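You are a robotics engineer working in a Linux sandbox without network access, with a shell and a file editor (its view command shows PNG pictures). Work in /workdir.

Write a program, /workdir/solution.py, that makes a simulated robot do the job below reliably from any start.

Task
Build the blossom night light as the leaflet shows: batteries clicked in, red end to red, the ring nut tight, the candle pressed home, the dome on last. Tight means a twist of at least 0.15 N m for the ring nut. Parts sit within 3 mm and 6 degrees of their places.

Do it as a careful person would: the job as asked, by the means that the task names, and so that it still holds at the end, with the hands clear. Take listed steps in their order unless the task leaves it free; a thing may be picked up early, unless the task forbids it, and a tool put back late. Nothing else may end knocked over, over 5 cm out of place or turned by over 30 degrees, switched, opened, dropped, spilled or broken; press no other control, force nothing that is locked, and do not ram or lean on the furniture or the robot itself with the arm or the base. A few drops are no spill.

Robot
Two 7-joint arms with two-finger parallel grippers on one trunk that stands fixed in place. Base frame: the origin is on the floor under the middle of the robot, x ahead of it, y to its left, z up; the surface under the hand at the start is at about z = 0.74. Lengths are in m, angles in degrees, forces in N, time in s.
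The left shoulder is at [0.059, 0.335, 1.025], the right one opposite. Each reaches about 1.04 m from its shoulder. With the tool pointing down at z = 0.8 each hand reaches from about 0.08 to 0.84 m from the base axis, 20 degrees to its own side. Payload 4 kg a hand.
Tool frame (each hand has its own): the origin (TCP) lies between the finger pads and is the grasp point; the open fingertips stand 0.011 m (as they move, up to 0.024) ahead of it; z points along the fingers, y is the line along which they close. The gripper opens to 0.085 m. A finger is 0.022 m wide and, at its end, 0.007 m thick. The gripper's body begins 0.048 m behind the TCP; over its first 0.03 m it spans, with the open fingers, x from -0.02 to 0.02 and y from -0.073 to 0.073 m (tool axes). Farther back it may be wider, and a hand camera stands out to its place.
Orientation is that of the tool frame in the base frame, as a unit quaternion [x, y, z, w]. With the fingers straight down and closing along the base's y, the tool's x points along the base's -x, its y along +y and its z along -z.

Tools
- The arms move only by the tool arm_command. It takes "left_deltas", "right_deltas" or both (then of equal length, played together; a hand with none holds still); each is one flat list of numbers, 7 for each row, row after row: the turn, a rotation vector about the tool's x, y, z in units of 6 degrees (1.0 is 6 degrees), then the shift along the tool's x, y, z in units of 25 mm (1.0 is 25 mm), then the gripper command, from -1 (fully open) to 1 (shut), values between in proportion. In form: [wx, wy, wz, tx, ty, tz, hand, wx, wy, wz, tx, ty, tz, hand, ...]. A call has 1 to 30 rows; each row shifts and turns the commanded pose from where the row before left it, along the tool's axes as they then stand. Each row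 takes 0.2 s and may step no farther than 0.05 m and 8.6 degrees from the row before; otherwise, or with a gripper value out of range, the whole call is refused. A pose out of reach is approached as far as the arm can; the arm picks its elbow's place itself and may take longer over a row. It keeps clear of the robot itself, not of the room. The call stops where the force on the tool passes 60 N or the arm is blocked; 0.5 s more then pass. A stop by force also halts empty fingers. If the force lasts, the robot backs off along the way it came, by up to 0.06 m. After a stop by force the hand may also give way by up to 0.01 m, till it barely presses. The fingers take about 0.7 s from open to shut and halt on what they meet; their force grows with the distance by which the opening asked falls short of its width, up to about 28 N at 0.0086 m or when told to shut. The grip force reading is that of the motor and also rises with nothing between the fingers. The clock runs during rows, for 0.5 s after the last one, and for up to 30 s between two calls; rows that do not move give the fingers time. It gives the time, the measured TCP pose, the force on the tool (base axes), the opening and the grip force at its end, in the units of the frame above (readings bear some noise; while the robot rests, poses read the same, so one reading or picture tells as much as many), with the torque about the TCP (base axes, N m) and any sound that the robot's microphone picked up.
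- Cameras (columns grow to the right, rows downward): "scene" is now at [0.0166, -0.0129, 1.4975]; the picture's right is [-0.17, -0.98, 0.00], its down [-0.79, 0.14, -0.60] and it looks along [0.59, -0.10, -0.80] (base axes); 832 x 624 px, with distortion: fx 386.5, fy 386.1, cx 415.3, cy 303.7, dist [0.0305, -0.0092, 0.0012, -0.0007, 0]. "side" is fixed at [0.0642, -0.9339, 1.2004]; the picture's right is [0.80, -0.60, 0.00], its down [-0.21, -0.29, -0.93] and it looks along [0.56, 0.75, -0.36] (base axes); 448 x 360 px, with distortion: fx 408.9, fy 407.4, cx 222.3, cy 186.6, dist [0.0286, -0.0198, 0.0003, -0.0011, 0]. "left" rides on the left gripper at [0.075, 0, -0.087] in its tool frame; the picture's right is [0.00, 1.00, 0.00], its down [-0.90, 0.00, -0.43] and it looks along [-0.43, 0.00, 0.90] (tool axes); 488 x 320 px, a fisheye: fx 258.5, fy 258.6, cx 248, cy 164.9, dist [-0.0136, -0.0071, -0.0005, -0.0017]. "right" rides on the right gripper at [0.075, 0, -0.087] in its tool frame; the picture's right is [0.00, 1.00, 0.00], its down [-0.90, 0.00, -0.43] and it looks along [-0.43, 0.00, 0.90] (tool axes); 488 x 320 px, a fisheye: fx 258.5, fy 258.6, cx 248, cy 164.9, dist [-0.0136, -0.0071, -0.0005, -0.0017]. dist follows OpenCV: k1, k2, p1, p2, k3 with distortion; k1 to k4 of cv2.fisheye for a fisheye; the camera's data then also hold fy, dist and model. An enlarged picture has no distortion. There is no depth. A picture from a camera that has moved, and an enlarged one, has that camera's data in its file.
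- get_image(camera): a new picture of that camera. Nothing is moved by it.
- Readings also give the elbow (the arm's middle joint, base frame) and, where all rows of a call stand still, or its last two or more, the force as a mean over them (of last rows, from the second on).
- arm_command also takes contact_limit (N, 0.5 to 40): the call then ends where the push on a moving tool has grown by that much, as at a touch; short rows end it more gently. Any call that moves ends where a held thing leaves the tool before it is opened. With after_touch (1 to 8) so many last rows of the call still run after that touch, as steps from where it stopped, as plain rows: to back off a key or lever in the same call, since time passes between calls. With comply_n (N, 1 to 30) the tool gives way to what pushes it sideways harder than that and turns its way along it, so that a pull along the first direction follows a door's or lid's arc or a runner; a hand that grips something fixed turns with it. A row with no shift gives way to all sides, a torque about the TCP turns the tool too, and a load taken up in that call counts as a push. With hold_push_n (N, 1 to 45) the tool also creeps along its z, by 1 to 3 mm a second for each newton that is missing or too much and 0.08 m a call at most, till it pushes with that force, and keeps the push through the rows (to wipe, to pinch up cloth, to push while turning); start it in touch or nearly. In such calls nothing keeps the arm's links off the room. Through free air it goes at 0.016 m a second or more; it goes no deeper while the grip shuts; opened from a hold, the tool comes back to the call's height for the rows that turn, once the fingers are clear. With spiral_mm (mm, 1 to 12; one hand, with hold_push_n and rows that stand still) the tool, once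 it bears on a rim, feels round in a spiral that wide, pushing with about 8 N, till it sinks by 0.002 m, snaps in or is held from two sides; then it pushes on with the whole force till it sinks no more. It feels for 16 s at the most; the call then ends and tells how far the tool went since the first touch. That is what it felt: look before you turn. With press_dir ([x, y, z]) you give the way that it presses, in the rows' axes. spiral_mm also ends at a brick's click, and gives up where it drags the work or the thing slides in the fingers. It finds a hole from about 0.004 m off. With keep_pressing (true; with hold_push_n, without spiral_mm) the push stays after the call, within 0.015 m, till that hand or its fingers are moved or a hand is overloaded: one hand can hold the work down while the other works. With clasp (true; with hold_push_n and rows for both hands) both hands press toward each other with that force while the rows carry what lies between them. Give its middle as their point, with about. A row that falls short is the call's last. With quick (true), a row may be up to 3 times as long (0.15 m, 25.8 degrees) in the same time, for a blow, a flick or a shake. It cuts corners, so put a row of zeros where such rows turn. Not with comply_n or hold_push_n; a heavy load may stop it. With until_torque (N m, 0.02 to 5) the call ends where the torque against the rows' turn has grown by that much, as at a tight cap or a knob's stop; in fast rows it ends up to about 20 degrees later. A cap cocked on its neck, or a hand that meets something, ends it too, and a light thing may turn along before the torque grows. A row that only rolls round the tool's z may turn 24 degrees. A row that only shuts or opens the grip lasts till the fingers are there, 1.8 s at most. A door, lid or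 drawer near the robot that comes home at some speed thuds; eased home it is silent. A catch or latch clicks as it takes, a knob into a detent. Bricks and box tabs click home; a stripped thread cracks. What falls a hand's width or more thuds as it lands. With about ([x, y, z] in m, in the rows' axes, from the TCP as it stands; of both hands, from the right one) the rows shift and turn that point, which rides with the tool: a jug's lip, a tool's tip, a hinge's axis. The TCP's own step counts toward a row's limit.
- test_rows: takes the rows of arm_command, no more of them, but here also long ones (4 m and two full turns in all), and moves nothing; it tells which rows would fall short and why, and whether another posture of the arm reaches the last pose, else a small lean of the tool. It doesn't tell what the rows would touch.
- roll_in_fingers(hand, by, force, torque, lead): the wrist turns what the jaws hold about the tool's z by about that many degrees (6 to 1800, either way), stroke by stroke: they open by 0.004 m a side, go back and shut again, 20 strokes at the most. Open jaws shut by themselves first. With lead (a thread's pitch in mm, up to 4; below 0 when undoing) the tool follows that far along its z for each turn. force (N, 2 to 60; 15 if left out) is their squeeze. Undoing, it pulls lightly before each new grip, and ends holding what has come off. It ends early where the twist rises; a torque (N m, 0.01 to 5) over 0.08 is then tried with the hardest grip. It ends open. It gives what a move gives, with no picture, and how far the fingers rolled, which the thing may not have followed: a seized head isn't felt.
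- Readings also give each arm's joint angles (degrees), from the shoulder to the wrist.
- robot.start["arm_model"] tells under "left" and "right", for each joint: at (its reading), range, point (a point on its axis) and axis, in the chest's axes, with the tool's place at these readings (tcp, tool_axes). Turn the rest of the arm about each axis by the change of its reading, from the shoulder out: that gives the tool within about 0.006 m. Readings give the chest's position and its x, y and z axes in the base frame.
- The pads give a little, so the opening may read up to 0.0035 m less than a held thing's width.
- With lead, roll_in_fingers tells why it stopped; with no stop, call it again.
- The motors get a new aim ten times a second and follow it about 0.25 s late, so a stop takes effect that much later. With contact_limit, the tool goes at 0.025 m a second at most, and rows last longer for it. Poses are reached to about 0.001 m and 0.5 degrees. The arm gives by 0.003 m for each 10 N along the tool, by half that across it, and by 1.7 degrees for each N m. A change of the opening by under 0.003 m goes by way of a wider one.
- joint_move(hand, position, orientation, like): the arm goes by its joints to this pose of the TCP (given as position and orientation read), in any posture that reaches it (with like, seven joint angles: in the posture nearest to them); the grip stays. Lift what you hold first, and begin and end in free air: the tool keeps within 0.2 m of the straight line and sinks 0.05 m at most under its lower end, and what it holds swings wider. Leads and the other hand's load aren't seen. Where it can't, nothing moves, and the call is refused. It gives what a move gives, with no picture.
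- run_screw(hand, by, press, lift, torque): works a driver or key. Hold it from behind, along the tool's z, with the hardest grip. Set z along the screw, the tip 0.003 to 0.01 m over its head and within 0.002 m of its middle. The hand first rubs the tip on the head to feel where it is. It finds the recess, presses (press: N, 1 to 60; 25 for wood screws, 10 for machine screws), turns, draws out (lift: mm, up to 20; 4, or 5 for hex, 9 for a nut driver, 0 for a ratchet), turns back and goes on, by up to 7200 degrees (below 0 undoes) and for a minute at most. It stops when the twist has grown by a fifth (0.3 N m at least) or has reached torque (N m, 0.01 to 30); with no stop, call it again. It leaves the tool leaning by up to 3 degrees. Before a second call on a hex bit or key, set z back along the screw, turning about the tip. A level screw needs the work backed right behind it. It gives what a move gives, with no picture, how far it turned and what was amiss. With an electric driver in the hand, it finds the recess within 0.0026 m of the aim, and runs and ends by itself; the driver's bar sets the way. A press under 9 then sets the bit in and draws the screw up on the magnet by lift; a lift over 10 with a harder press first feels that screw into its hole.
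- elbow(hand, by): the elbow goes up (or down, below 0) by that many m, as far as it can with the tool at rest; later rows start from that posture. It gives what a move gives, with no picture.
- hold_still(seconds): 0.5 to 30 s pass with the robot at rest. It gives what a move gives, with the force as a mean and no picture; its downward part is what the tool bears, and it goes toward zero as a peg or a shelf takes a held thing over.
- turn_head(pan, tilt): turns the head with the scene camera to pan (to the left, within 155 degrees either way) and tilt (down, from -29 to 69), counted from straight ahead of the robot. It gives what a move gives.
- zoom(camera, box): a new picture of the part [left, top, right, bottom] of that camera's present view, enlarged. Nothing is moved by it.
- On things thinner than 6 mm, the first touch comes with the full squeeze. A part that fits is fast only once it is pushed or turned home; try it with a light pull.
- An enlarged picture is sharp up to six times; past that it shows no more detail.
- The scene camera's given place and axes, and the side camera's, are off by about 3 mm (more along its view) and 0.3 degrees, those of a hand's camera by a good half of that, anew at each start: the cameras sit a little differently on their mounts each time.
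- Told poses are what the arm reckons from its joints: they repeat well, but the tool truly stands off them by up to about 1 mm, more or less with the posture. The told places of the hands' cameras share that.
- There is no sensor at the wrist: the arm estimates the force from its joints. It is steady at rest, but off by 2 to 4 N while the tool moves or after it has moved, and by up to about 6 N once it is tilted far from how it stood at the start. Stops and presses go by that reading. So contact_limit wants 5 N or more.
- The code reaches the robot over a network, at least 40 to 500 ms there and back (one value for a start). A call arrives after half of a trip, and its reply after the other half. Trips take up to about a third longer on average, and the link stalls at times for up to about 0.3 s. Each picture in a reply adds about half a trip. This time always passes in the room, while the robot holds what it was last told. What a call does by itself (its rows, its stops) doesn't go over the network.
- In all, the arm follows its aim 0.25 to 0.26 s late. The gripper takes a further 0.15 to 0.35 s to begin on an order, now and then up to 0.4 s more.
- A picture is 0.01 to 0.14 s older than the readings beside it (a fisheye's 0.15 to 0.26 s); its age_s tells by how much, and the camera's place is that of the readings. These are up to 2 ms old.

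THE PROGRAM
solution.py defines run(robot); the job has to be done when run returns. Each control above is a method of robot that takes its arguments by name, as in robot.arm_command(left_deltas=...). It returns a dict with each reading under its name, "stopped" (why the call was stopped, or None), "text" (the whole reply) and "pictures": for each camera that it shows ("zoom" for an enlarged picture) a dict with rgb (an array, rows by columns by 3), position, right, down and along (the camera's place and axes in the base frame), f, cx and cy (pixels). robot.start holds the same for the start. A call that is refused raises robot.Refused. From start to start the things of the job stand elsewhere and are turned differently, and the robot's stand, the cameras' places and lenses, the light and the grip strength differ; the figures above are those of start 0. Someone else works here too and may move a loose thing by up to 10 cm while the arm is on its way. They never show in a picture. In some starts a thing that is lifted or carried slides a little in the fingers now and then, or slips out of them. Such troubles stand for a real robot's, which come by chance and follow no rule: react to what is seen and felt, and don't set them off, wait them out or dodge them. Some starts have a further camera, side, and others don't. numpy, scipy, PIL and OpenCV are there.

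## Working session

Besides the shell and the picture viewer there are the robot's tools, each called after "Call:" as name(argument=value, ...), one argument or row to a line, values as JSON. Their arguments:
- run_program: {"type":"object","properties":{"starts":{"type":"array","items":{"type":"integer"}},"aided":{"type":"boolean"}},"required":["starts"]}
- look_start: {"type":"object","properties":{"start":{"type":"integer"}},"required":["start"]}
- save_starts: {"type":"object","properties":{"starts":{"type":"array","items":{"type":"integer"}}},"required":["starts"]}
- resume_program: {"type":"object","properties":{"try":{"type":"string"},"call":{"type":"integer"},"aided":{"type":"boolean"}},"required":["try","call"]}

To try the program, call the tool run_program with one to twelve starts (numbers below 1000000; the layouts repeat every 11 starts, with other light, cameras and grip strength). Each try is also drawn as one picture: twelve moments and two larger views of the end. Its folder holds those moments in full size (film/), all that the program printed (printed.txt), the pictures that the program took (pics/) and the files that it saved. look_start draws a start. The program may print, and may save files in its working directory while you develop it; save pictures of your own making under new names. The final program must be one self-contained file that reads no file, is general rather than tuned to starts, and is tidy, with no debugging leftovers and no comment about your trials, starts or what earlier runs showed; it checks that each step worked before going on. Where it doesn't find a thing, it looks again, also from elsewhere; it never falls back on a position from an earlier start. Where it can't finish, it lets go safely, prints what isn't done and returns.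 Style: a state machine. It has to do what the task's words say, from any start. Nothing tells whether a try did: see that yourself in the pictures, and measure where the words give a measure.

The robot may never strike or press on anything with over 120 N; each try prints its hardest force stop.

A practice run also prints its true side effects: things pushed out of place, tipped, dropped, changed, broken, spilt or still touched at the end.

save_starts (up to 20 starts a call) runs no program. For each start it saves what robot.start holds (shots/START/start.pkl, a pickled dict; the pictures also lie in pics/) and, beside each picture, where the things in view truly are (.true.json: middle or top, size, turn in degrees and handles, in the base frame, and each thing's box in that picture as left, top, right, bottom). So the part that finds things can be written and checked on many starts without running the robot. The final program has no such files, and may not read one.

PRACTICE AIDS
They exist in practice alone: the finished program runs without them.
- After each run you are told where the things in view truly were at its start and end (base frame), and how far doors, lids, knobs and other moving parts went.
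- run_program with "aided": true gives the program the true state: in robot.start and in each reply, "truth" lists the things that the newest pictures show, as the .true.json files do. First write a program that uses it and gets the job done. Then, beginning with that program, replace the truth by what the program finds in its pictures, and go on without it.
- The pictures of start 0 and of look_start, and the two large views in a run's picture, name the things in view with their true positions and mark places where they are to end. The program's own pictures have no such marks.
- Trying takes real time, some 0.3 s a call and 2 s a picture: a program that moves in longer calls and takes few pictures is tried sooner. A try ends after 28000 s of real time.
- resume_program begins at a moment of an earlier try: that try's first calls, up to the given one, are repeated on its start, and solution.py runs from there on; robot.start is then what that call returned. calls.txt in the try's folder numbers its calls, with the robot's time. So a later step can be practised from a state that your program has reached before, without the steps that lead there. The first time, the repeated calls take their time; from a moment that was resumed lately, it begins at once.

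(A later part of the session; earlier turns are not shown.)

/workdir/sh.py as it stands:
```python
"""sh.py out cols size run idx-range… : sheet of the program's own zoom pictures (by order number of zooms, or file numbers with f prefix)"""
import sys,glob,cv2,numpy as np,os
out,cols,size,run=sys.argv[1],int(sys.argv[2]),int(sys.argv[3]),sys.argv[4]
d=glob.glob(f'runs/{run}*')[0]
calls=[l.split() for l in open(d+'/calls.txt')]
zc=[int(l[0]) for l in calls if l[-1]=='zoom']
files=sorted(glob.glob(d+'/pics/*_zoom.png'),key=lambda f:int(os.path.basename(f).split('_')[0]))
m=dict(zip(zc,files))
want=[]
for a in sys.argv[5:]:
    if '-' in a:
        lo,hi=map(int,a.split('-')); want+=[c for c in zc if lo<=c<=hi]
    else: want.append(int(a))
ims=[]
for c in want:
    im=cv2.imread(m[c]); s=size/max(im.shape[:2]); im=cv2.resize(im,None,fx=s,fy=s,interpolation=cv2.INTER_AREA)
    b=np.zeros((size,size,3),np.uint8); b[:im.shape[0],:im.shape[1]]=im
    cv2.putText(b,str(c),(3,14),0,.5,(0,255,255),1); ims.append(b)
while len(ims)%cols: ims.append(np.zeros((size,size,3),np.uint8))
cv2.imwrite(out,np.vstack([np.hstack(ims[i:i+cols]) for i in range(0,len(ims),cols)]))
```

```bash
cd /workdir; grep -n "askew" -r src | head; sed -n 1,330p src/i_job.py
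```

```text
src/i_job.py:503:                raise Hitch('the ring nut sat askew on the post')
# ----------------------------------------------------------------------------------------------------- the job

NUT_START, NUT_SEAT, THREAD_PITCH = 56.5 * MM, 52 * MM, 1.5 * MM
NUT_WIDTH, NUT_HEIGHT = GRIPS['nut'][1] * MM, 11 * MM
# The wrist's turn for one grip, how far the nut surely runs free, and by when it has to be tight (degrees).
STROKE, FREE_TURN, MOST_TURN = 300, 720, 2100
CANDLE_SEAT = 52.5 * MM
# Where a pick or the dome is tried round the aim (mm): toward the hand's camera and sideways.
PROBES = ((0, 0), (2, 0), (-2, 0), (0, 2), (0, -2), (4, 0), (-4, 0))


class State(enum.Enum):
    PREPARE = 'finding the parts'
    BATTERIES = 'clicking in the batteries'
    DECK = 'setting the deck on the base'
    NUT = 'setting the ring nut on the post'
    TIGHTEN = 'tightening the ring nut'
    CANDLE = 'pressing the candle home'
    LEAVES = 'planting the leaves'
    BLOSSOMS = 'planting the blossoms'
    INSPECT = 'checking the picks'
    DOME = 'setting the dome on'
    DONE = 'done'


class Job(Bench):
    """The steps of the leaflet, one state each."""

    MAX_HITCHES = 8  # in a row, with no further part fitted

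    def __init__(self, robot):
        super().__init__(robot)
        self.troubles = (Hitch, robot.Refused, ValueError, cv2.error)
        self.screwed = 0.0
        self.plan = None
        self.setbacks = 0

    def run(self):
        steps = {
            State.PREPARE: self.prepare, State.BATTERIES: self.fit_battery, State.DECK: self.fit_deck,
            State.NUT: self.fit_nut, State.TIGHTEN: self.tighten, State.CANDLE: self.fit_candle,
            State.LEAVES: self.fit_leaf, State.BLOSSOMS: self.fit_blossom, State.INSPECT: self.inspect,
            State.DOME: self.fit_dome,
        }
        state, hitches, troubled, most_fitted = State.PREPARE, 0, False, 0
        while state is not State.DONE and hitches <= self.MAX_HITCHES:
            try:
                if troubled:
                    self.recover()
                state, troubled = steps[state](), False
            except Impasse as trouble:
                print(f'While {state.value}: {trouble}')
                break
            except self.troubles as trouble:
                print(f'While {state.value}: {trouble}')
                hitches, troubled = hitches + 1, True
            if len(self.fitted) > most_fitted:
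                hitches, most_fitted = 0, len(self.fitted)
                for arm in self.arms:
                    arm.snags.clear()
        self.finish()
        states = list(State)
        undone = [left.value for left in states[states.index(state):-1]]
        print('Not done: ' + ', '.join(undone) + '.' if undone else 'The night light is built.')

    def recover(self):
        """Gets the hands clear and looks again. A part that is still in the hand gets a second try after a look at
        the lamp; then it is laid down for a new grip, and the whole table is looked over."""
        self.setbacks += 1
        for arm in self.arms:
            self.withdraw(arm)
        for arm in self.arms:
            if arm.held and self.setbacks == 1:
                self.park(arm)
                self.glance_at_lamp(arm)
                return
            if arm.held and arm.tangled and self.setbacks > 3:
                arm.untangle()
            if arm.held:
                self.lay_down(arm)
        self.survey()
        self.clear_lamp()

    def clear_lamp(self):
        """Takes parts that have fallen onto the lamp off it, after the picks that stand in the way of that."""
        for thing in [t for t in self.loose if t.lying and norm(flat(t.middle - self.lamp.p)) < 0.08]:
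            while not self.fetch(thing, self.table_stops(thing)):
                self.unplant_near(thing)
            self.rest_at_stop(self.plan)

    def unplant_near(self, fallen):
        """Moves the planted pick that is nearest to a fallen part to the rack."""
        planted = {slot: Thing(t.kind, self.lamp @ t.pose) for slot, t in self.fitted.items() if t.kind in PICKS}
        for slot in sorted(planted, key=lambda slot: norm(flat(planted[slot].middle - fallen.middle)))[:3]:
            home = self.fitted.pop(slot)
            self.loose.append(planted[slot])
            if self.fetch(planted[slot], self.rack_stops(planted[slot])):
                return self.rest_at_stop(self.plan)
            self.fitted[slot] = home
            self.loose.pop()
        self.nudge(fallen)
        raise Hitch(f'no hand can grip the {fallen.kind} on the lamp')

    def finish(self):
        for arm in self.arms:
            try:
                self.withdraw(arm)
                if arm.held:
                    self.lay_down(arm)
                self.park(arm)
            except self.troubles as trouble:
                print(f'While clearing the {arm.name} hand: {trouble}')

    @staticmethod
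    def withdraw(arm):
        if not arm.held and arm.asked < max(arm.opening - 2 * MM, MM):
            arm.release()
        if arm.pose.p[2] < 0.93:
            with contextlib.suppress(Hitch):
                arm.lift(0.06)

    def lay_down(self, arm):
        """Sets what a hand holds on a free spot of the table."""
        part = arm.pose @ arm.held.pose
        lowest = Thing(arm.held.kind, part).lowest
        handy = vec(0.5, 0.15 * arm.side, TABLE)
        radii = (0.1, 0.08, 0.06, 0.04) if arm.held.kind in ('deck', 'dome') else (0.06, 0.04)
        choices = (sorted(self.free_spots(radius), key=lambda spot: norm(spot - handy)) for radius in radii)
        for spot in itertools.chain.from_iterable(choices):
            facing = heading(spot - arm.shoulder) - heading(arm.pose.R[:, 0])
            tool = arm.pose.turned(turn(Z, facing), part.p) + level(spot - part.p, TABLE - lowest)
            cost = standing_cost(arm, tool, (arm.opening + 7 * MM,), Z * 0.1, self.room())
            if cost is not None and cost < 10:
                with arm.trying(tool):
                    self.go(arm, tool + Z * 0.1)
                    self.lower(arm, tool, 0.015, past=3 * MM)
                self.let_go(arm)
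                return
        raise Hitch(f'there is no room to lay the {arm.held.kind} down')

    # ---- getting a part to where it goes

    def free_spots(self, radius):
        room, disc = self.room(), lathe((2, radius / MM - 25), (2, radius / MM / 3))
        return [spot for spot in self.bare_spots(radius, 0.03) if room.clearance(spot + disc) > 25 * MM]

    def rack_stops(self, thing):
        """The free holes of the rack in which a pick can wait for a better grip or for the other hand."""
        if thing.kind not in PICKS or 'rack' not in self.boards:
            return []
        rack, shoulder = self.boards['rack'], self.nearest_arm(self.lamp.p).shoulder
        others = [other for other in self.loose if other is not thing or not thing.lying]
        return [Place('rack', Pose(hole - Z * PICK_DEPTH), True, 52, cost=8 * norm(rack(hole) - shoulder))
                for hole in RACK_HOLES if all(norm(flat(other.middle - rack(hole))) > 0.045 for other in others)]

    def table_stops(self, thing):
        """Places on the table where a part can wait, the most promising first."""
        if not thing.lying and thing.kind != 'nut':
            return []
        rotation = turn(Y, 95 if thing.inverted else MARKS[thing.kind].lean)
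        corners = np.vstack(pieces_of(thing.kind, Pose(np.zeros(3), rotation)))
        centred = Pose(-level((corners.min(0) + corners.max(0)) / 2, corners[:, 2].min()), rotation)
        chosen = []
        for spot in sorted(self.free_spots(0.065) or self.free_spots(0.045), key=lambda spot: norm(spot - X * 0.45)):
            if len(chosen) < 4 and all(norm(spot - other) > 0.08 for other in chosen):
                chosen.append(spot)
        return [Place('room', upright(spot, yaw) @ centred, not thing.lying, 60)
                for spot in chosen for yaw in ((180, 0, 90, 270) if thing.lying else (0,))]

    def plan_for(self, thing, places, arms, stay=None):
        """The best way to get a part to one of the places, or to a stop from which it gets there more easily."""
        room = self.room(without=thing)

        def best(part, goals, hands=self.arms, near=None):
            return best_plan(part, goals, hands, self.frames, room, near)

        def resting_at(stop):
            return settled(Thing(thing.kind, self.frames[stop.frame] @ stop.pose))

        def route(part, hands=self.arms, near=None):
            """The whole cost and the first leg of the way, straight or by the rack."""
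            direct = best(part, places, hands, near)
            cost = direct.cost if direct else np.inf
            holes = self.rack_stops(thing) if cost > 9 else []
            while holes and (leg := best(part, holes, hands, near)):
                onward = best(resting_at(leg.place), places)
                if onward:
                    return (cost, direct) if cost < leg.cost + onward.cost else (leg.cost + onward.cost, leg)
                holes.remove(leg.place)
            return cost, direct

        if not places or places[0].frame != 'lamp':
            return best(thing, places, arms, stay) if places else None
        total, plan = route(thing, arms, stay)
        for stop in self.table_stops(thing) if total > 28 else []:
            first = best(thing, [stop], arms, stay)
            rest = route(resting_at(stop))[0] if first else np.inf
            if rest < np.inf:
                return first if first.cost + rest < total else plan
        return plan

    def bring(self, places_by_kind):
        """Gets a part into a hand that can set it at one of the places for its kind. Returns the plan for that."""
        for _ in range(5):
            if not any(arm.held for arm in self.arms):
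                self.take(places_by_kind)
            if self.plan.place.frame == 'lamp':
                return self.plan
            self.rest_at_stop(self.plan)
        raise Hitch('the part does not get to the lamp')

    def take(self, places_by_kind):
        if not any(thing.kind in places_by_kind for thing in self.loose):
            self.survey()
        if not any(thing.kind in places_by_kind for thing in self.loose):
            self.search(list(places_by_kind))
        owner = self.nearest_arm(self.lamp.p)
        things = sorted((thing for thing in self.loose if thing.kind in places_by_kind),
                        key=lambda t: norm(t.middle - owner.shoulder) + t.lying * (t.kind in PICKS))
        if not any(self.fetch(thing, places_by_kind[thing.kind]) for thing in things):
            any(self.nudge(thing) for thing in things)
            raise Hitch(f'no hand can grip the {things[0].kind} where it is')

    def fetch(self, thing, places):
        """Measures a part and grips it for its way to one of the places. Returns False where there is no such way."""
        plan = self.plan_for(thing, places, self.arms)
        if plan is None and not thing.measured:
            self.measure_from_above(thing)
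            plan = self.plan_for(thing, places, self.arms)
        for _ in range(2 if plan else 0):
            arm = plan.arm
            with arm.trying(plan.take):
                self.measure(arm, thing, plan.take + Z * 0.035 + plan.take.axis * -0.025)
            plan = self.plan_for(thing, places, [arm], plan.take) or self.plan_for(thing, places, self.arms)
            if plan is None or plan.arm is arm:
                break
        if plan:
            with plan.arm.trying(plan.take):
                self.grip(thing, plan)
        return plan is not None

    def nudge(self, thing):
        """Pushes a part toward open space with shut fingers. Returns False where there is no room for that."""
        push = best_push(thing, self.arms, self.room(without=thing))
        if push:
            arm, start, end = push
            arm.asked = 0
            with arm.trying(start):
                self.go(arm, start + Z * 0.04)
                if arm.move(start, contact_limit=6) and not arm.pose.is_near(start, 3 * MM, 3):
                    raise Hitch(f'the hand met something on its way down beside the {thing.kind}')
            arm.snags += [start] * bool(arm.move(end, contact_limit=8))
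            arm.shift(unit(start.p - end.p) * 3 * MM)
            arm.lift(0.05)
        return push is not None

    def grip(self, thing, plan):
        arm, grasp = plan.arm, plan.grasp
        arm.asked = grasp.opening
        self.go(arm, plan.take + jaws_up(plan.take) * 0.035, without=thing)
        if arm.move(plan.take, contact_limit=8) and norm(arm.pose.p - plan.take.p) > 2 * MM:
            raise Hitch(f'the hand met something on its way down to the {thing.kind}')
        arm.grip(0)
        if thing.kind == 'nut':
            self.correct_nut_grip(arm)
        if not -5 * MM < arm.opening - grasp.width < 3.5 * MM:
            raise Hitch(f'the fingers did not close on the {thing.kind}')
        self.remove(thing)
        arm.held, grasp.closed, self.plan, self.setbacks = grasp, arm.opening, plan, 0
        self.dome_taken |= thing.kind == 'dome'
        if thing.kind in PICKS and not thing.lying:
            grasp.pose = arm.pose.inverse() @ thing.pose
        else:
            grasp.pose = grasp.pose + (plan.take.p[2] - arm.pose.p[2]) * (Z @ arm.pose.R)
        self.watch_load(arm, 'gripped')
        arm.lift(0.045)

    @staticmethod
    def correct_nut_grip(arm):
        """Moves the fingers from the nut's corners, on which it would pivot, to its flats. A nut that stands on its
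        edge is pushed over."""
        if arm.opening > NUT_WIDTH + 0.8 * MM:
            arm.release(10 * MM)
            arm.command(arm.rolling(arm.pose, -np.copysign(20, arm.roll)))
            arm.grip(0)
        elif 5 * MM < arm.opening < NUT_HEIGHT + 3 * MM:
            arm.release()
            arm.lift(0.02)
            arm.shift(arm.pose.R[:, 1] * 0.03, contact_limit=8)
            raise Hitch('the ring nut stood on its edge')

    def put_pose(self, plan):
        """The tool pose that sets the part, as it now sits in the fingers, at its place."""
        frame, held = self.frames[plan.place.frame], plan.arm.held.pose
        goal, rotation = frame @ plan.place.pose, (frame @ plan.put).R
        if plan.grasp.kind == 'deck':
            rotation = goal.R @ held.R.T
        rotation = swing(rotation @ held.axis, goal.axis) @ rotation
        return Pose(goal.p - rotation @ held.p, rotation)

    def turn_put(self, plan):
        """Turns a plan's put about the vertical where the part has shifted in the fingers so that the hand would not
        reach it or would touch something. Returns whether it did."""
        frame, room = self.frames[plan.place.frame], self.room()

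        def cost(tool):
            standing = standing_cost(plan.arm, tool, (plan.grasp.width + 5 * MM,), Z * plan.place.drop, room)
            return np.inf if standing is None else standing

        others = put_poses(plan.place, frame, plan.grasp) if cost(self.put_pose(plan)) > 10 else []
        best = min((tool for tool in others if cost(tool) < 10), key=cost, default=None)
        if best:
            plan.put = frame.inverse() @ best
        return best is not None

    def approach(self, plan, height, since='carried'):
        """Carries the part over its place and measures both there. Returns the tool pose that sets it down."""
        arm, place, large = plan.arm, plan.place, plan.grasp.kind in ('deck', 'dome')
        if large:
            self.glance_at_lamp(arm)
        for first in (True, False):
            aim = self.put_pose(plan)
            self.go(arm, aim + Z * height)
            if place.frame == 'lamp':
                self.watch_lamp(arm, 0 if large else 10)
            elif place.frame == 'rack':
                self.watch_rack(arm, self.boards['rack'](place.pose.p))
            view = self.watch_load(arm, since if first else 'sighted')
            turned = first and place.any_turn and self.turn_put(plan)
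            if not turned and self.put_pose(plan).is_near(aim, 12 * MM, 20):
```

View /workdir/runs/034_start122/film.png

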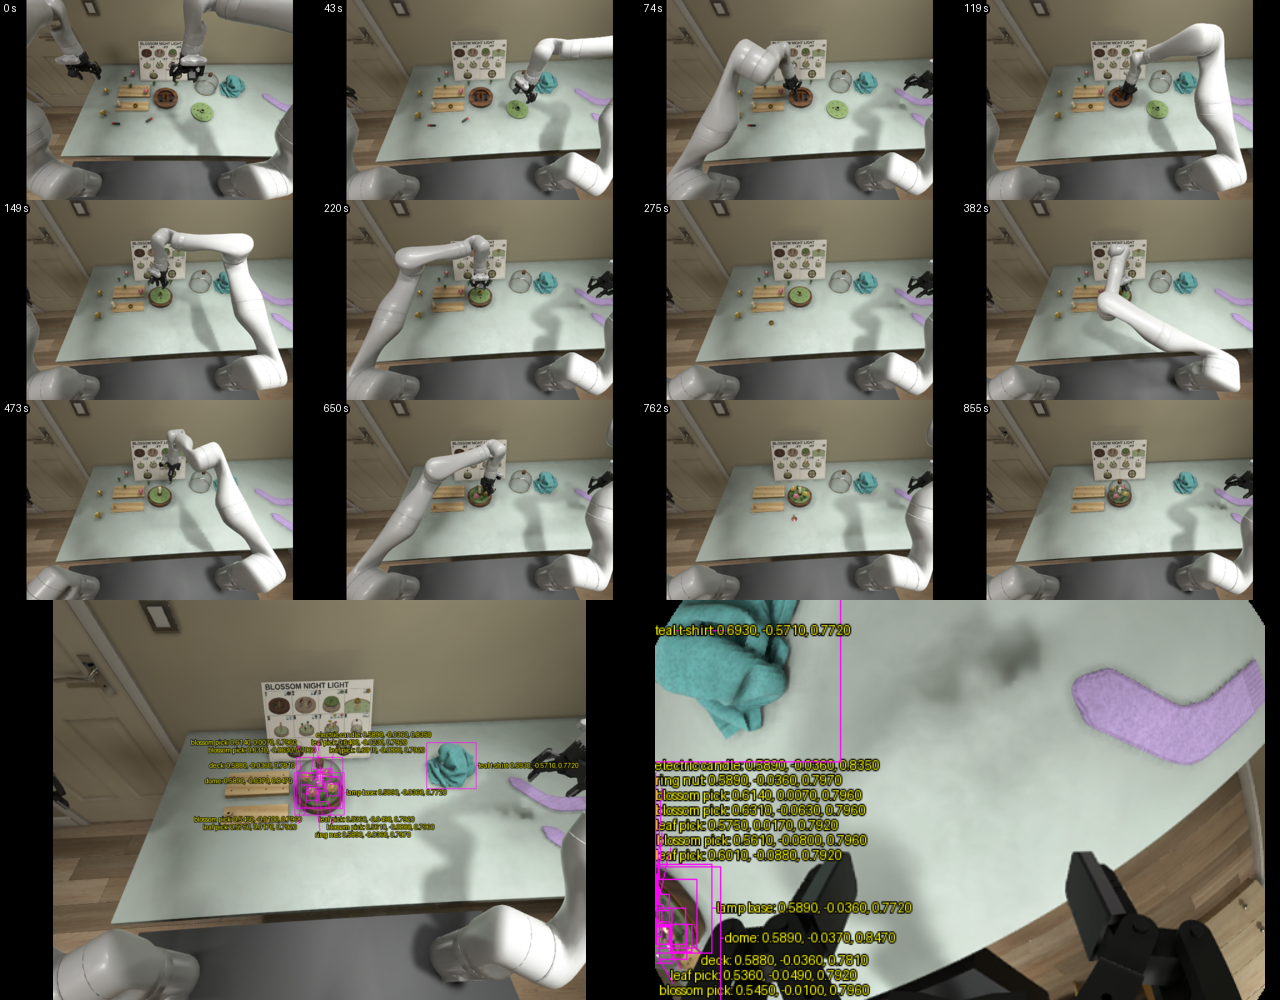

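```bash
cd /workdir && sed -n 330,670p src/i_job.py
```

```text
            if not turned and self.put_pose(plan).is_near(aim, 12 * MM, 20):
                break
        tool = self.put_pose(plan)
        if view and plan.grasp.kind in PICKS and place.frame != 'room':
            hole = self.frames[place.frame](place.pose.p) + Z * PICK_DEPTH
            for pixel in hole_pixels(view, [hole])[1]:
                offset = view.at_height(pixel, hole[2]) - hole
                tool += offset * (norm(offset) < 5 * MM)
        return tool

    @staticmethod
    def lower(arm, tool, clear, limit=6, past=0.0, step=0.004):
        """Comes down to a tool pose from a height over it, stopping at a touch. Returns the height that is left."""
        arm.sounds = ''
        if arm.move(tool + Z * clear, contact_limit=10) and not arm.pose.is_near(tool + Z * clear, 2 * MM, 2):
            raise Hitch(f'the {arm.held.kind} met something on its way down')
        arm.move(tool + -Z * past, step, contact_limit=limit)
        return arm.pose.p[2] - tool.p[2]

    @staticmethod
    def ease_down(arm, tool, height, spiral):
        """While a part is caught more than a height over its place, presses it straight and then feels round."""
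        for width in (0, spiral):
            if arm.pose.p[2] - tool.p[2] > height:
                arm.press(10, width)

    @staticmethod
    def press_home(arm, pushes):
        """Presses harder and harder until the part snaps in. Returns whether it did."""
        for force, spiral in pushes:
            if 'snap' not in arm.sounds:
                arm.press(force, spiral)
        return 'snap' in arm.sounds

    @staticmethod
    def let_go(arm, rise=0.05):
        part = arm.pose @ arm.held.pose
        arm.release()
        arm.lift(rise)
        return part

    def rest_at_stop(self, plan):
        if plan.place.frame == 'rack':
            part = self.plant(plan)
        else:
            with plan.arm.trying(plan.put):
                if self.lower(plan.arm, self.approach(plan, 0.03), 0.008, past=MM) > 6 * MM:
                    raise Hitch('something is in the way on the table')
            part = self.let_go(plan.arm)
        self.loose.append(settled(Thing(plan.grasp.kind, part)))

    def probe(self, arm, tool, probes=PROBES, within=4 * MM):
        """Lowers a pick into its hole or the dome round the deck, trying round the aim where it meets the surface.
        Returns whether it went down."""
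        forward = unit(flat(tool.R[:, 0]))
        for along, beside in probes:
            aim = tool + (forward * along + cross(Z, forward) * beside) * MM
            left = self.lower(arm, aim, PICK_DEPTH + 4 * MM, limit=5, past=2 * MM, step=1.5 * MM)
            if 2 * MM < left < 6.5 * MM:
                arm.move(aim + -Z * 2 * MM, 1.5 * MM, contact_limit=6)
            if arm.pose.p[2] - tool.p[2] < within:
                return True
            arm.shift(Z * max(tool.p[2] + PICK_DEPTH + 4 * MM - arm.pose.p[2], 3 * MM))
        return False

    def plant(self, plan):
        """Sticks a pick into its hole and lets go. Returns the pick's pose."""
        arm = plan.arm
        for since in ('carried', 'pushed', 'pushed'):
            tool = self.approach(plan, 0.04) if since == 'carried' else None
            if tool is None or (arm.held.blindness and arm.load_has_slid):
                self.sight_axis(arm)
                tool = self.approach(plan, 0.04, 'sighted')
            sank = self.probe(arm, tool or self.approach(plan, 0.04, since))
            if sank and (self.watch_load(arm, 'pushed') or since != 'carried'):
                part, goal = arm.pose @ arm.held.pose, self.frames[plan.place.frame] @ plan.place.pose
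                if part.tilt < 12 and norm(part.p - goal.p) < 7 * MM:
                    self.let_go(arm)
                    return goal.turned(turn(Z, part.yaw - goal.yaw))
            arm.lift(0.025)
        raise Hitch(f'the {plan.grasp.kind} pick does not find its hole')

    def sits(self, view, thing, within=4 * MM):
        """Whether a picture shows a fitted part in its place."""
        pose = self.lamp @ thing.pose
        others = [piece for other in self.built if other.kind in PICKS + ('candle',)
                  and norm(other.pose.p - pose.p) > 5 * MM for piece in hull_of(other.kind, other.pose)]
        seen, score = fit([Match(thing.kind, view, pose, hidden=others)], pose, resting_freedoms(thing.kind, pose))
        return score > 0.35 and norm(seen.p - pose.p) < within

    @contextlib.contextmanager
    def on_trial(self, slot, thing):
        """Counts a part as fitted unless the checks that follow find otherwise."""
        self.fitted[slot] = thing
        try:
            yield
        except Hitch:
            del self.fitted[slot]
            raise

    # ---- the states

    def prepare(self):
        self.calibrate()
        return State.BATTERIES

    def fit_battery(self):
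        places = [Place('lamp', Pose(holder, turn(X, -90)), False, 21, slot=('battery', i))
                  for i, holder in enumerate(HOLDERS) if ('battery', i) not in self.fitted]
        if not places:
            return State.DECK
        plan = self.bring({'battery': places})
        arm = plan.arm
        for since, along in (('gripped', 0), ('pushed', -MM), ('pushed', MM)):
            tool = self.approach(plan, 0.06, since) + self.lamp.R @ Y * along
            if between(tool.axis, -Z) > plan.place.lean + 4:
                break
            left = self.lower(arm, tool, 0.016, limit=12, past=8 * MM)
            if self.press_home(arm, [(20, 0)] if left < 10 * MM else []):
                self.let_go(arm, 0.07)
                self.fitted[plan.place.slot] = Thing('battery', plan.place.pose)
                self.watch_lamp(arm)
                return State.BATTERIES
            arm.lift(0.04)
        self.lay_down(arm)
        raise Hitch('the battery does not click in')

    def fit_deck(self):
        place = Place('lamp', Pose(Z * RIM_TOP), False, 9, drop=0.05)
        plan = self.bring({'deck': [place]})
        arm = plan.arm
        tool = self.approach(plan, 0.05)
        self.lower(arm, tool, 0.04, past=6 * MM)
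        self.ease_down(arm, tool, 0.025, spiral=4)
        for angle in (0, 3, -6, 9, -12):
            if 2.5 * MM < arm.pose.p[2] - tool.p[2] < 0.025:
                arm.shift(Z * 5 * MM)
                arm.move(arm.pose.turned(turn(Z, angle), self.lamp.p))
                arm.shift(Z * (tool.p[2] - 6 * MM - arm.pose.p[2]), 0.004, contact_limit=6)
        if not -4 * MM < arm.pose.p[2] - tool.p[2] < 2.5 * MM:
            raise Hitch('the deck does not come to rest on the base')
        self.let_go(arm, 0.08)
        with self.on_trial('deck', Thing('deck', place.pose)):
            self.watch_lamp(arm)
        return State.NUT

    def fit_nut(self):
        plan = self.bring({'nut': [Place('lamp', Pose(Z * NUT_START), True, 1)]})
        arm = plan.arm
        tool = self.approach(plan, 0.04)
        self.lower(arm, tool, 0.013, past=MM)
        self.ease_down(arm, tool, 4 * MM, spiral=3)
        if arm.pose.p[2] - tool.p[2] > 4 * MM:
            raise Hitch('the ring nut does not go over the post')
        arm.release(14 * MM)
        arm.lift(0.02)
        self.fitted['nut'], self.screwed = Thing('nut', Pose(Z * NUT_SEAT)), 0.0
        return State.TIGHTEN

    def tighten(self):
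        if 'nut' not in self.fitted:
            return State.NUT
        arm = self.plan.arm
        if norm(flat(arm.pose.p - self.lamp.p)) > 0.01 or arm.pose.p[2] > TABLE + 0.12:
            self.go(arm, self.viewpoint(arm, self.lamp.p, 0.14))
        self.watch_lamp(arm)
        for stroke in range(max(1, round((MOST_TURN - self.screwed) / STROKE))):
            self.grip_nut(arm, -STROKE / 2)
            tight = self.turn_nut(arm)
            arm.release(14 * MM)
            if (stroke == 0 or tight) and self.nut_stands_proud(arm):
                self.take_nut_off(arm)
                self.lay_down(arm)
                raise Hitch('the ring nut sat askew on the post')
            if tight:
                arm.lift(0.06)
                return State.CANDLE
        self.take_nut_off(arm)
        self.lay_down(self.hand_over(arm))
        raise Hitch('the ring nut did not catch the thread that way up')

    @property
    def nut_height(self):
        return max(NUT_START - THREAD_PITCH * self.screwed / 360, NUT_SEAT)

    def grip_nut(self, arm, roll):
        """Grips the nut on the post with the wrist wound to a roll."""
        arm.grip(NUT_WIDTH + 14 * MM)
        height = self.nut_height + 3 * MM + tip(NUT_WIDTH)
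        over = Pose(self.lamp.p + Z * height, tool_rotation(heading(arm.pose.R[:, 0])))
        if arm.pose.p[2] > over.p[2] + 5 * MM:
            arm.move(Pose(level(over.p, arm.pose.p[2]), over.R))
            arm.move(over, contact_limit=10)
        arm.move(over)
        arm.command(arm.rolling(arm.pose, 30 * round((roll - arm.roll) / 30)) or [arm.pose])
        arm.grip(0)
        if arm.opening < NUT_WIDTH - 8 * MM:
            del self.fitted['nut']
        if abs(arm.opening - NUT_WIDTH) > 4.5 * MM:
            raise Hitch('the fingers did not close on the ring nut')
        arm.shift(-Z * 1.5 * MM)

    def turn_nut(self, arm):
        """Turns the gripped nut by one stroke. Returns whether it is tight: the whole lamp, pressed to the table,
        turns with it, or its corners keep forcing the jaws apart. Either takes about twice the twist asked for."""
        yaw, end, openings = self.lamp.yaw, self.screwed + STROKE, [arm.opening]
        while self.screwed < end:
            step = min(end - self.screwed, max(15, FREE_TURN - self.screwed))
            arm.command(arm.rolling(arm.pose, step, advance=THREAD_PITCH * step / 360))
            self.screwed += step
            self.watch_lamp(arm, 20)
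            openings.append(arm.opening)
            if wrap(yaw - self.lamp.yaw) > 8 or np.sum(openings > np.minimum.accumulate(openings) + MM / 2) > 5:
                return self.screwed > FREE_TURN + 180
        return False

    def nut_stands_proud(self, arm):
        """Feels with shut fingers whether the nut stands higher than it would if it ran level on the thread."""
        arm.lift(0.035)
        arm.grip(0)
        top = max(self.nut_height + NUT_HEIGHT, POST_TOP)
        return arm.shift(Z * (TABLE + top + 2 * MM + tip(0) - arm.pose.p[2]), 0.004, contact_limit=6) is not None

    def take_nut_off(self, arm):
        """Unscrews the nut as far as it may have gone down the thread and lifts it off the post."""
        self.screwed = min(self.screwed, 4 * STROKE)
        while self.screwed >= 0:
            self.grip_nut(arm, STROKE / 2)
            arm.command(arm.rolling(arm.pose, -STROKE, advance=-THREAD_PITCH * STROKE / 360))
            self.screwed -= STROKE
        del self.fitted['nut']
        held = Pose(Z * (tip(NUT_WIDTH) + 3 * MM), tool_rotation(0))
        arm.held = Grasp('nut', held, held(Z * NUT_HEIGHT / 2), NUT_WIDTH, NUT_WIDTH + 14 * MM, arm.opening)
        arm.lift(0.06)

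    def hand_over(self, giver):
        """Turns the held nut over by passing it to the other hand, face to face. Returns the arm that has it then."""
        taker, grasp = self.other(giver), giver.held
        taker.asked = grasp.opening
        self.park(taker)
        self.park(giver)
        try:
            for arm in (giver, taker):
                rotation = tool_rotation(-90 * arm.side, -90) @ turn(Z, 45 - 135 * arm.side)
                meeting = Pose(vec(0.55, 0, 1.1) - rotation @ grasp.point, rotation)
                arm.travel(meeting + meeting.axis * -0.08, self.room())
                arm.move(meeting)
            taker.grip(0)
            if taker.opening > grasp.width - 5 * MM:
                giver, taker = taker, giver
                giver.held = grasp
            taker.release(14 * MM)
        finally:
            for arm in (taker, giver):
                arm.shift(Y * arm.side * 0.08)
                self.park(arm)
        return giver

    def fit_candle(self):
        place = Place('lamp', Pose(Z * CANDLE_SEAT), True, 48)
        plan = self.bring({'candle': [place]})
        arm = plan.arm
        for since in ('carried', 'sighted', 'pushed'):
            if since == 'sighted':
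                self.sight_axis(arm)
            tool = self.approach(plan, 0.04, since)
            self.lower(arm, tool, 0.017, past=3 * MM)
            self.press_home(arm, [(15, 3)])
            if 'snap' in arm.sounds or arm.pose.p[2] - tool.p[2] < 7 * MM:
                break
            arm.lift(0.03)
        else:
            raise Hitch('the candle does not find the hole in the post')
        # Once in the post, the candle is never pulled back: it would take the lamp along.
        snapped = self.press_home(arm, [(20, 0), (26, 0), (35, 0)])
        self.let_go(arm, 0.07)
        if not snapped:
            raise Impasse('the candle does not snap home')
        self.fitted['candle'] = Thing('candle', place.pose)
        return State.LEAVES

    def fit_pick(self, kinds):
        """Plants one more pick of these kinds. Returns False when their holes are all filled."""
        places = {}
        for i, (hole, kind) in enumerate(zip(DECK_HOLES, DECK_PATTERN)):
            if kind in kinds and ('pick', i) not in self.fitted:
                place = Place('lamp', Pose(hole + Z * (RIM_TOP - PICK_DEPTH)), True, 45, slot=('pick', i))
                places.setdefault(kind, []).append(place)
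        if places:
            plan = self.bring(places)
            pose = self.plant(plan)
            thing = Thing(plan.grasp.kind, self.lamp.inverse() @ pose)
            with self.on_trial(plan.place.slot, thing):
                if not self.sits(self.watch_lamp(plan.arm), thing):
                    raise Hitch(f'the {thing.kind} pick does not stand in its hole')
        return bool(places)

    def fit_leaf(self):
        return State.LEAVES if self.fit_pick(('leaf',)) else State.BLOSSOMS

    def fit_blossom(self):
        return State.BLOSSOMS if self.fit_pick(('leaf',)) or self.fit_pick(BLOSSOMS) else State.INSPECT

    def inspect(self):
        doubtful = [slot for slot, thing in self.fitted.items() if thing.kind in PICKS]
        if len(doubtful) < len(DECK_HOLES):
            return State.LEAVES
        arm = self.plan.arm
        arm.asked = 0.085
        for angle in (0, 100, -100):
            self.go(arm, self.viewpoint(arm, self.lamp.p, 0.2, heading(self.lamp.p - arm.shoulder) + angle))
            view = self.watch_lamp(arm)
            doubtful = [slot for slot in doubtful if not self.sits(view, self.fitted[slot])]
            if not doubtful:
                return State.DOME
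        for slot in doubtful:
            del self.fitted[slot]
        raise Hitch('not every pick stands in its hole')

    def fit_dome(self):
        place = Place('lamp', Pose(Z * RIM_TOP), True, 33, drop=0.125)
        plan = self.bring({'dome': [place]})
        arm = plan.arm
        tool = self.approach(plan, 0.125)
        clear = self.lower(arm, tool + Z * 0.02, 0.085, limit=5) < 3 * MM
        if not (clear and self.probe(arm, tool, PROBES[:5], within=6.5 * MM)):
            arm.lift(0.125)
            raise Hitch('the dome does not go down')
        dome = Thing('dome', self.let_go(arm, 0.06))
        self.loose.append(dome)
        self.measure(arm, dome, arm.pose)
        with contextlib.suppress(Hitch):  # the glass may blur the lamp's outline
            self.watch_lamp(arm, 0)
        offset = dome.pose.p - self.lamp(place.pose.p)
        if norm(flat(offset)) > 3 * MM or abs(offset[2]) > 6 * MM or dome.pose.tilt > 6:
            raise Hitch('the dome does not sit on the base')
        return State.DONE


def run(robot):
    Job(robot).run()
```

```bash
cd /workdir && sed -n 85,215p runs/034_start122/calls.txt | awk '{printf "%s:%s:%s ", $1,$2,substr($4,1,3)} END {print ""}'; python3 sh.py v/a.png 6 260 034_start122 88-150
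```

```text
85:159.3:arm 86:159.6:zoo 87:162.7:arm 88:162.9:zoo 89:164.7:arm 90:166.8:arm 91:168.9:arm 92:169.1:zoo 93:171.0:arm 94:173.7:arm 95:174.0:zoo 96:174.5:zoo 97:176.3:arm 98:178.1:arm 99:180.4:arm 100:197.3:arm 101:199.1:arm 102:200.4:arm 103:200.7:zoo 104:202.1:arm 105:203.0:arm 106:204.4:arm 107:205.3:arm 108:208.1:arm 109:210.1:arm 110:211.1:arm 111:216.4:arm 112:216.6:zoo 113:218.7:arm 114:220.2:arm 115:222.1:arm 116:224.3:arm 117:225.8:arm 118:226.7:arm 119:228.2:arm 120:229.1:arm 121:230.4:arm 122:232.4:arm 123:233.3:arm 124:238.5:arm 125:239.9:arm 126:240.8:arm 127:245.1:arm 128:246.5:arm 129:247.4:arm 130:252.7:arm 131:254.6:arm 132:258.8:arm 133:263.0:arm 134:264.7:arm 135:266.5:arm 136:268.2:arm 137:269.9:arm 138:274.6:arm 139:274.9:zoo 140:275.2:zoo 141:275.6:zoo 142:276.0:zoo 143:276.4:zoo 144:276.7:zoo 145:286.1:arm 146:286.3:zoo 147:288.2:arm 148:288.4:zoo 149:290.4:arm 150:292.6:arm 151:294.4:arm 152:294.6:zoo 153:296.7:arm 154:299.9:arm 155:300.1:zoo 156:300.6:zoo 157:302.6:arm 158:304.1:arm 159:305.4:arm 160:306.8:arm 161:307.0:zoo 162:308.3:arm 163:309.2:arm 164:310.7:arm 165:311.6:arm 166:315.4:arm 167:317.5:arm 168:318.4:arm 169:323.5:arm 170:323.8:zoo 171:325.4:arm 172:326.9:arm 173:328.7:arm 174:330.6:arm 175:332.4:arm 176:333.3:arm 177:334.5:arm 178:335.4:arm 179:339.6:arm 180:341.7:arm 181:342.6:arm 182:347.7:arm 183:347.9:zoo 184:349.6:arm 185:350.5:arm 186:351.4:arm 187:356.7:arm 188:358.4:arm 189:359.4:arm 190:361.5:arm 191:361.8:zoo 192:363.0:arm 193:363.3:zoo 194:364.5:arm 195:364.7:zoo 196:366.0:arm 197:366.2:zoo 198:367.5:arm 199:367.7:zoo 200:369.0:arm 201:369.3:zoo 202:370.6:arm 203:370.8:zoo 204:372.1:arm 205:372.3:zoo 206:373.7:arm 207:373.9:zoo 208:375.2:arm 209:375.5:zoo 210:376.8:arm 211:377.0:zoo 212:378.3:arm 213:378.6:zoo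 214:379.9:arm 215:380.1:zoo 
```

View /workdir/v/a.png

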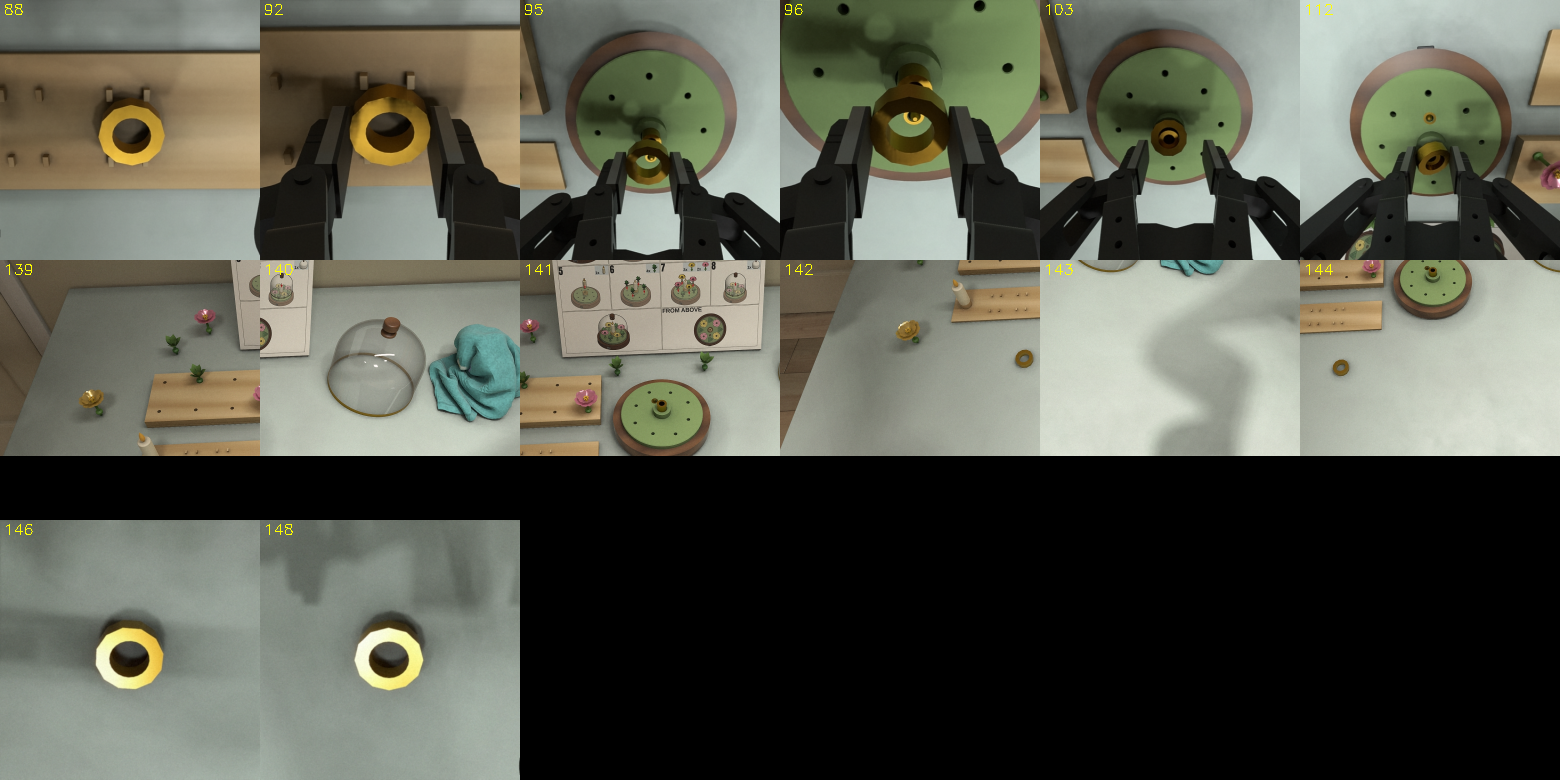

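```bash
cd /workdir && sed -n 215,262p runs/034_start122/calls.txt | awk '{printf "%s:%s:%s ", $1,$2,substr($4,1,3)} END {print ""}'; cat t_tight.py | head -60; cat t_show.py | head -40
```

```text
215:380.1:zoo 216:382.1:arm 217:383.1:arm 218:384.0:arm 219:389.1:arm 220:391.1:arm 221:392.1:arm 222:393.0:arm 223:393.2:zoo 224:394.5:arm 225:394.7:zoo 226:395.9:arm 227:396.2:zoo 228:397.4:arm 229:397.6:zoo 230:398.9:arm 231:399.1:zoo 232:400.3:arm 233:400.6:zoo 234:401.8:arm 235:402.0:zoo 236:403.3:arm 237:403.5:zoo 238:404.8:arm 239:405.0:zoo 240:406.2:arm 241:406.4:zoo 242:407.7:arm 243:407.9:zoo 244:409.1:arm 245:409.4:zoo 246:410.7:arm 247:410.9:zoo 248:412.2:arm 249:412.4:zoo 250:414.2:arm 251:415.9:arm 252:417.5:arm 253:419.2:arm 254:421.1:arm 255:425.5:arm 256:429.8:arm 257:430.0:zoo 258:432.3:arm 259:432.5:zoo 260:434.4:arm 261:436.6:arm 262:438.1:arm 
import re,glob,sys
for f in sorted(glob.glob('runs/'+sys.argv[1]+'/log.txt')):
    t=open(f).read()
    m=re.search(r'=== fit_nut(?!.*=== fit_nut)(.*?)=== tighten(.*?)=== fit_candle',t,re.S)
    if not m: continue
    sp=[re.sub(r'.*?F(\[[^]]*\]).*spir3 ?(.{0,30}).*',r'\1\2',l)[:12] for l in m[1].split('\n') if 'spir' in l]
    ld=[l for l in m[1].split('\n') if l.startswith('load')][-1]
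    tot=0;out=[];prev=None
    for l in m[2].split('\n'):
        q=re.match(r'  #\d+ \d+s [lr](\d+) \[(\S+) (\S+) (\S+)\] f(\S+) l\d+ op(\S+)',l)
        if q:
            fh=float(q[5]); 
            if float(q[6])<34 and prev is not None: tot+=round((prev-fh)%360) if abs((prev-fh+180)%360-180)>3 else 0
            prev=fh; p=(float(q[2]),float(q[3]))
        q=re.match(r'lamp \ds base \[(\S+) (\S+) \S+ y(\S+)',l)
        if q and prev is not None: out.append('%d:%.0f(%.1f)'%(tot,float(q[3]),((float(q[1])-p[0])**2+(float(q[2])-p[1])**2)**.5))
    print(f[5:-8],sp,ld[ld.index(' in ['):],tot,*out[:1],*out[-3:])
from cases import *
"""t_show.py out cols size run:call ... : draws true base + held part"""
ims=[];run=None;allc={}
for a in sys.argv[4:]:
    if ':' in a: run,a=a.split(':')
    if run not in allc: allc[run]={c.call:c for c in cases(run)}
    c=allc[run][int(a)]; v=c.view; im=bgr(v)
    if os.environ.get('D'):
        b=c.bench()
        draw(im,v,v.hidden,(255,0,0))
        if 'deck' in b.fitted: draw(im,v,pieces_of('deck marks',b.lamp+Z*RIM_TOP))
        else: draw(im,v,pieces_of('base',b.lamp))
    ims.append(label(im,c.tag))
sheet(ims,int(sys.argv[2]),int(sys.argv[3]),sys.argv[1])
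```

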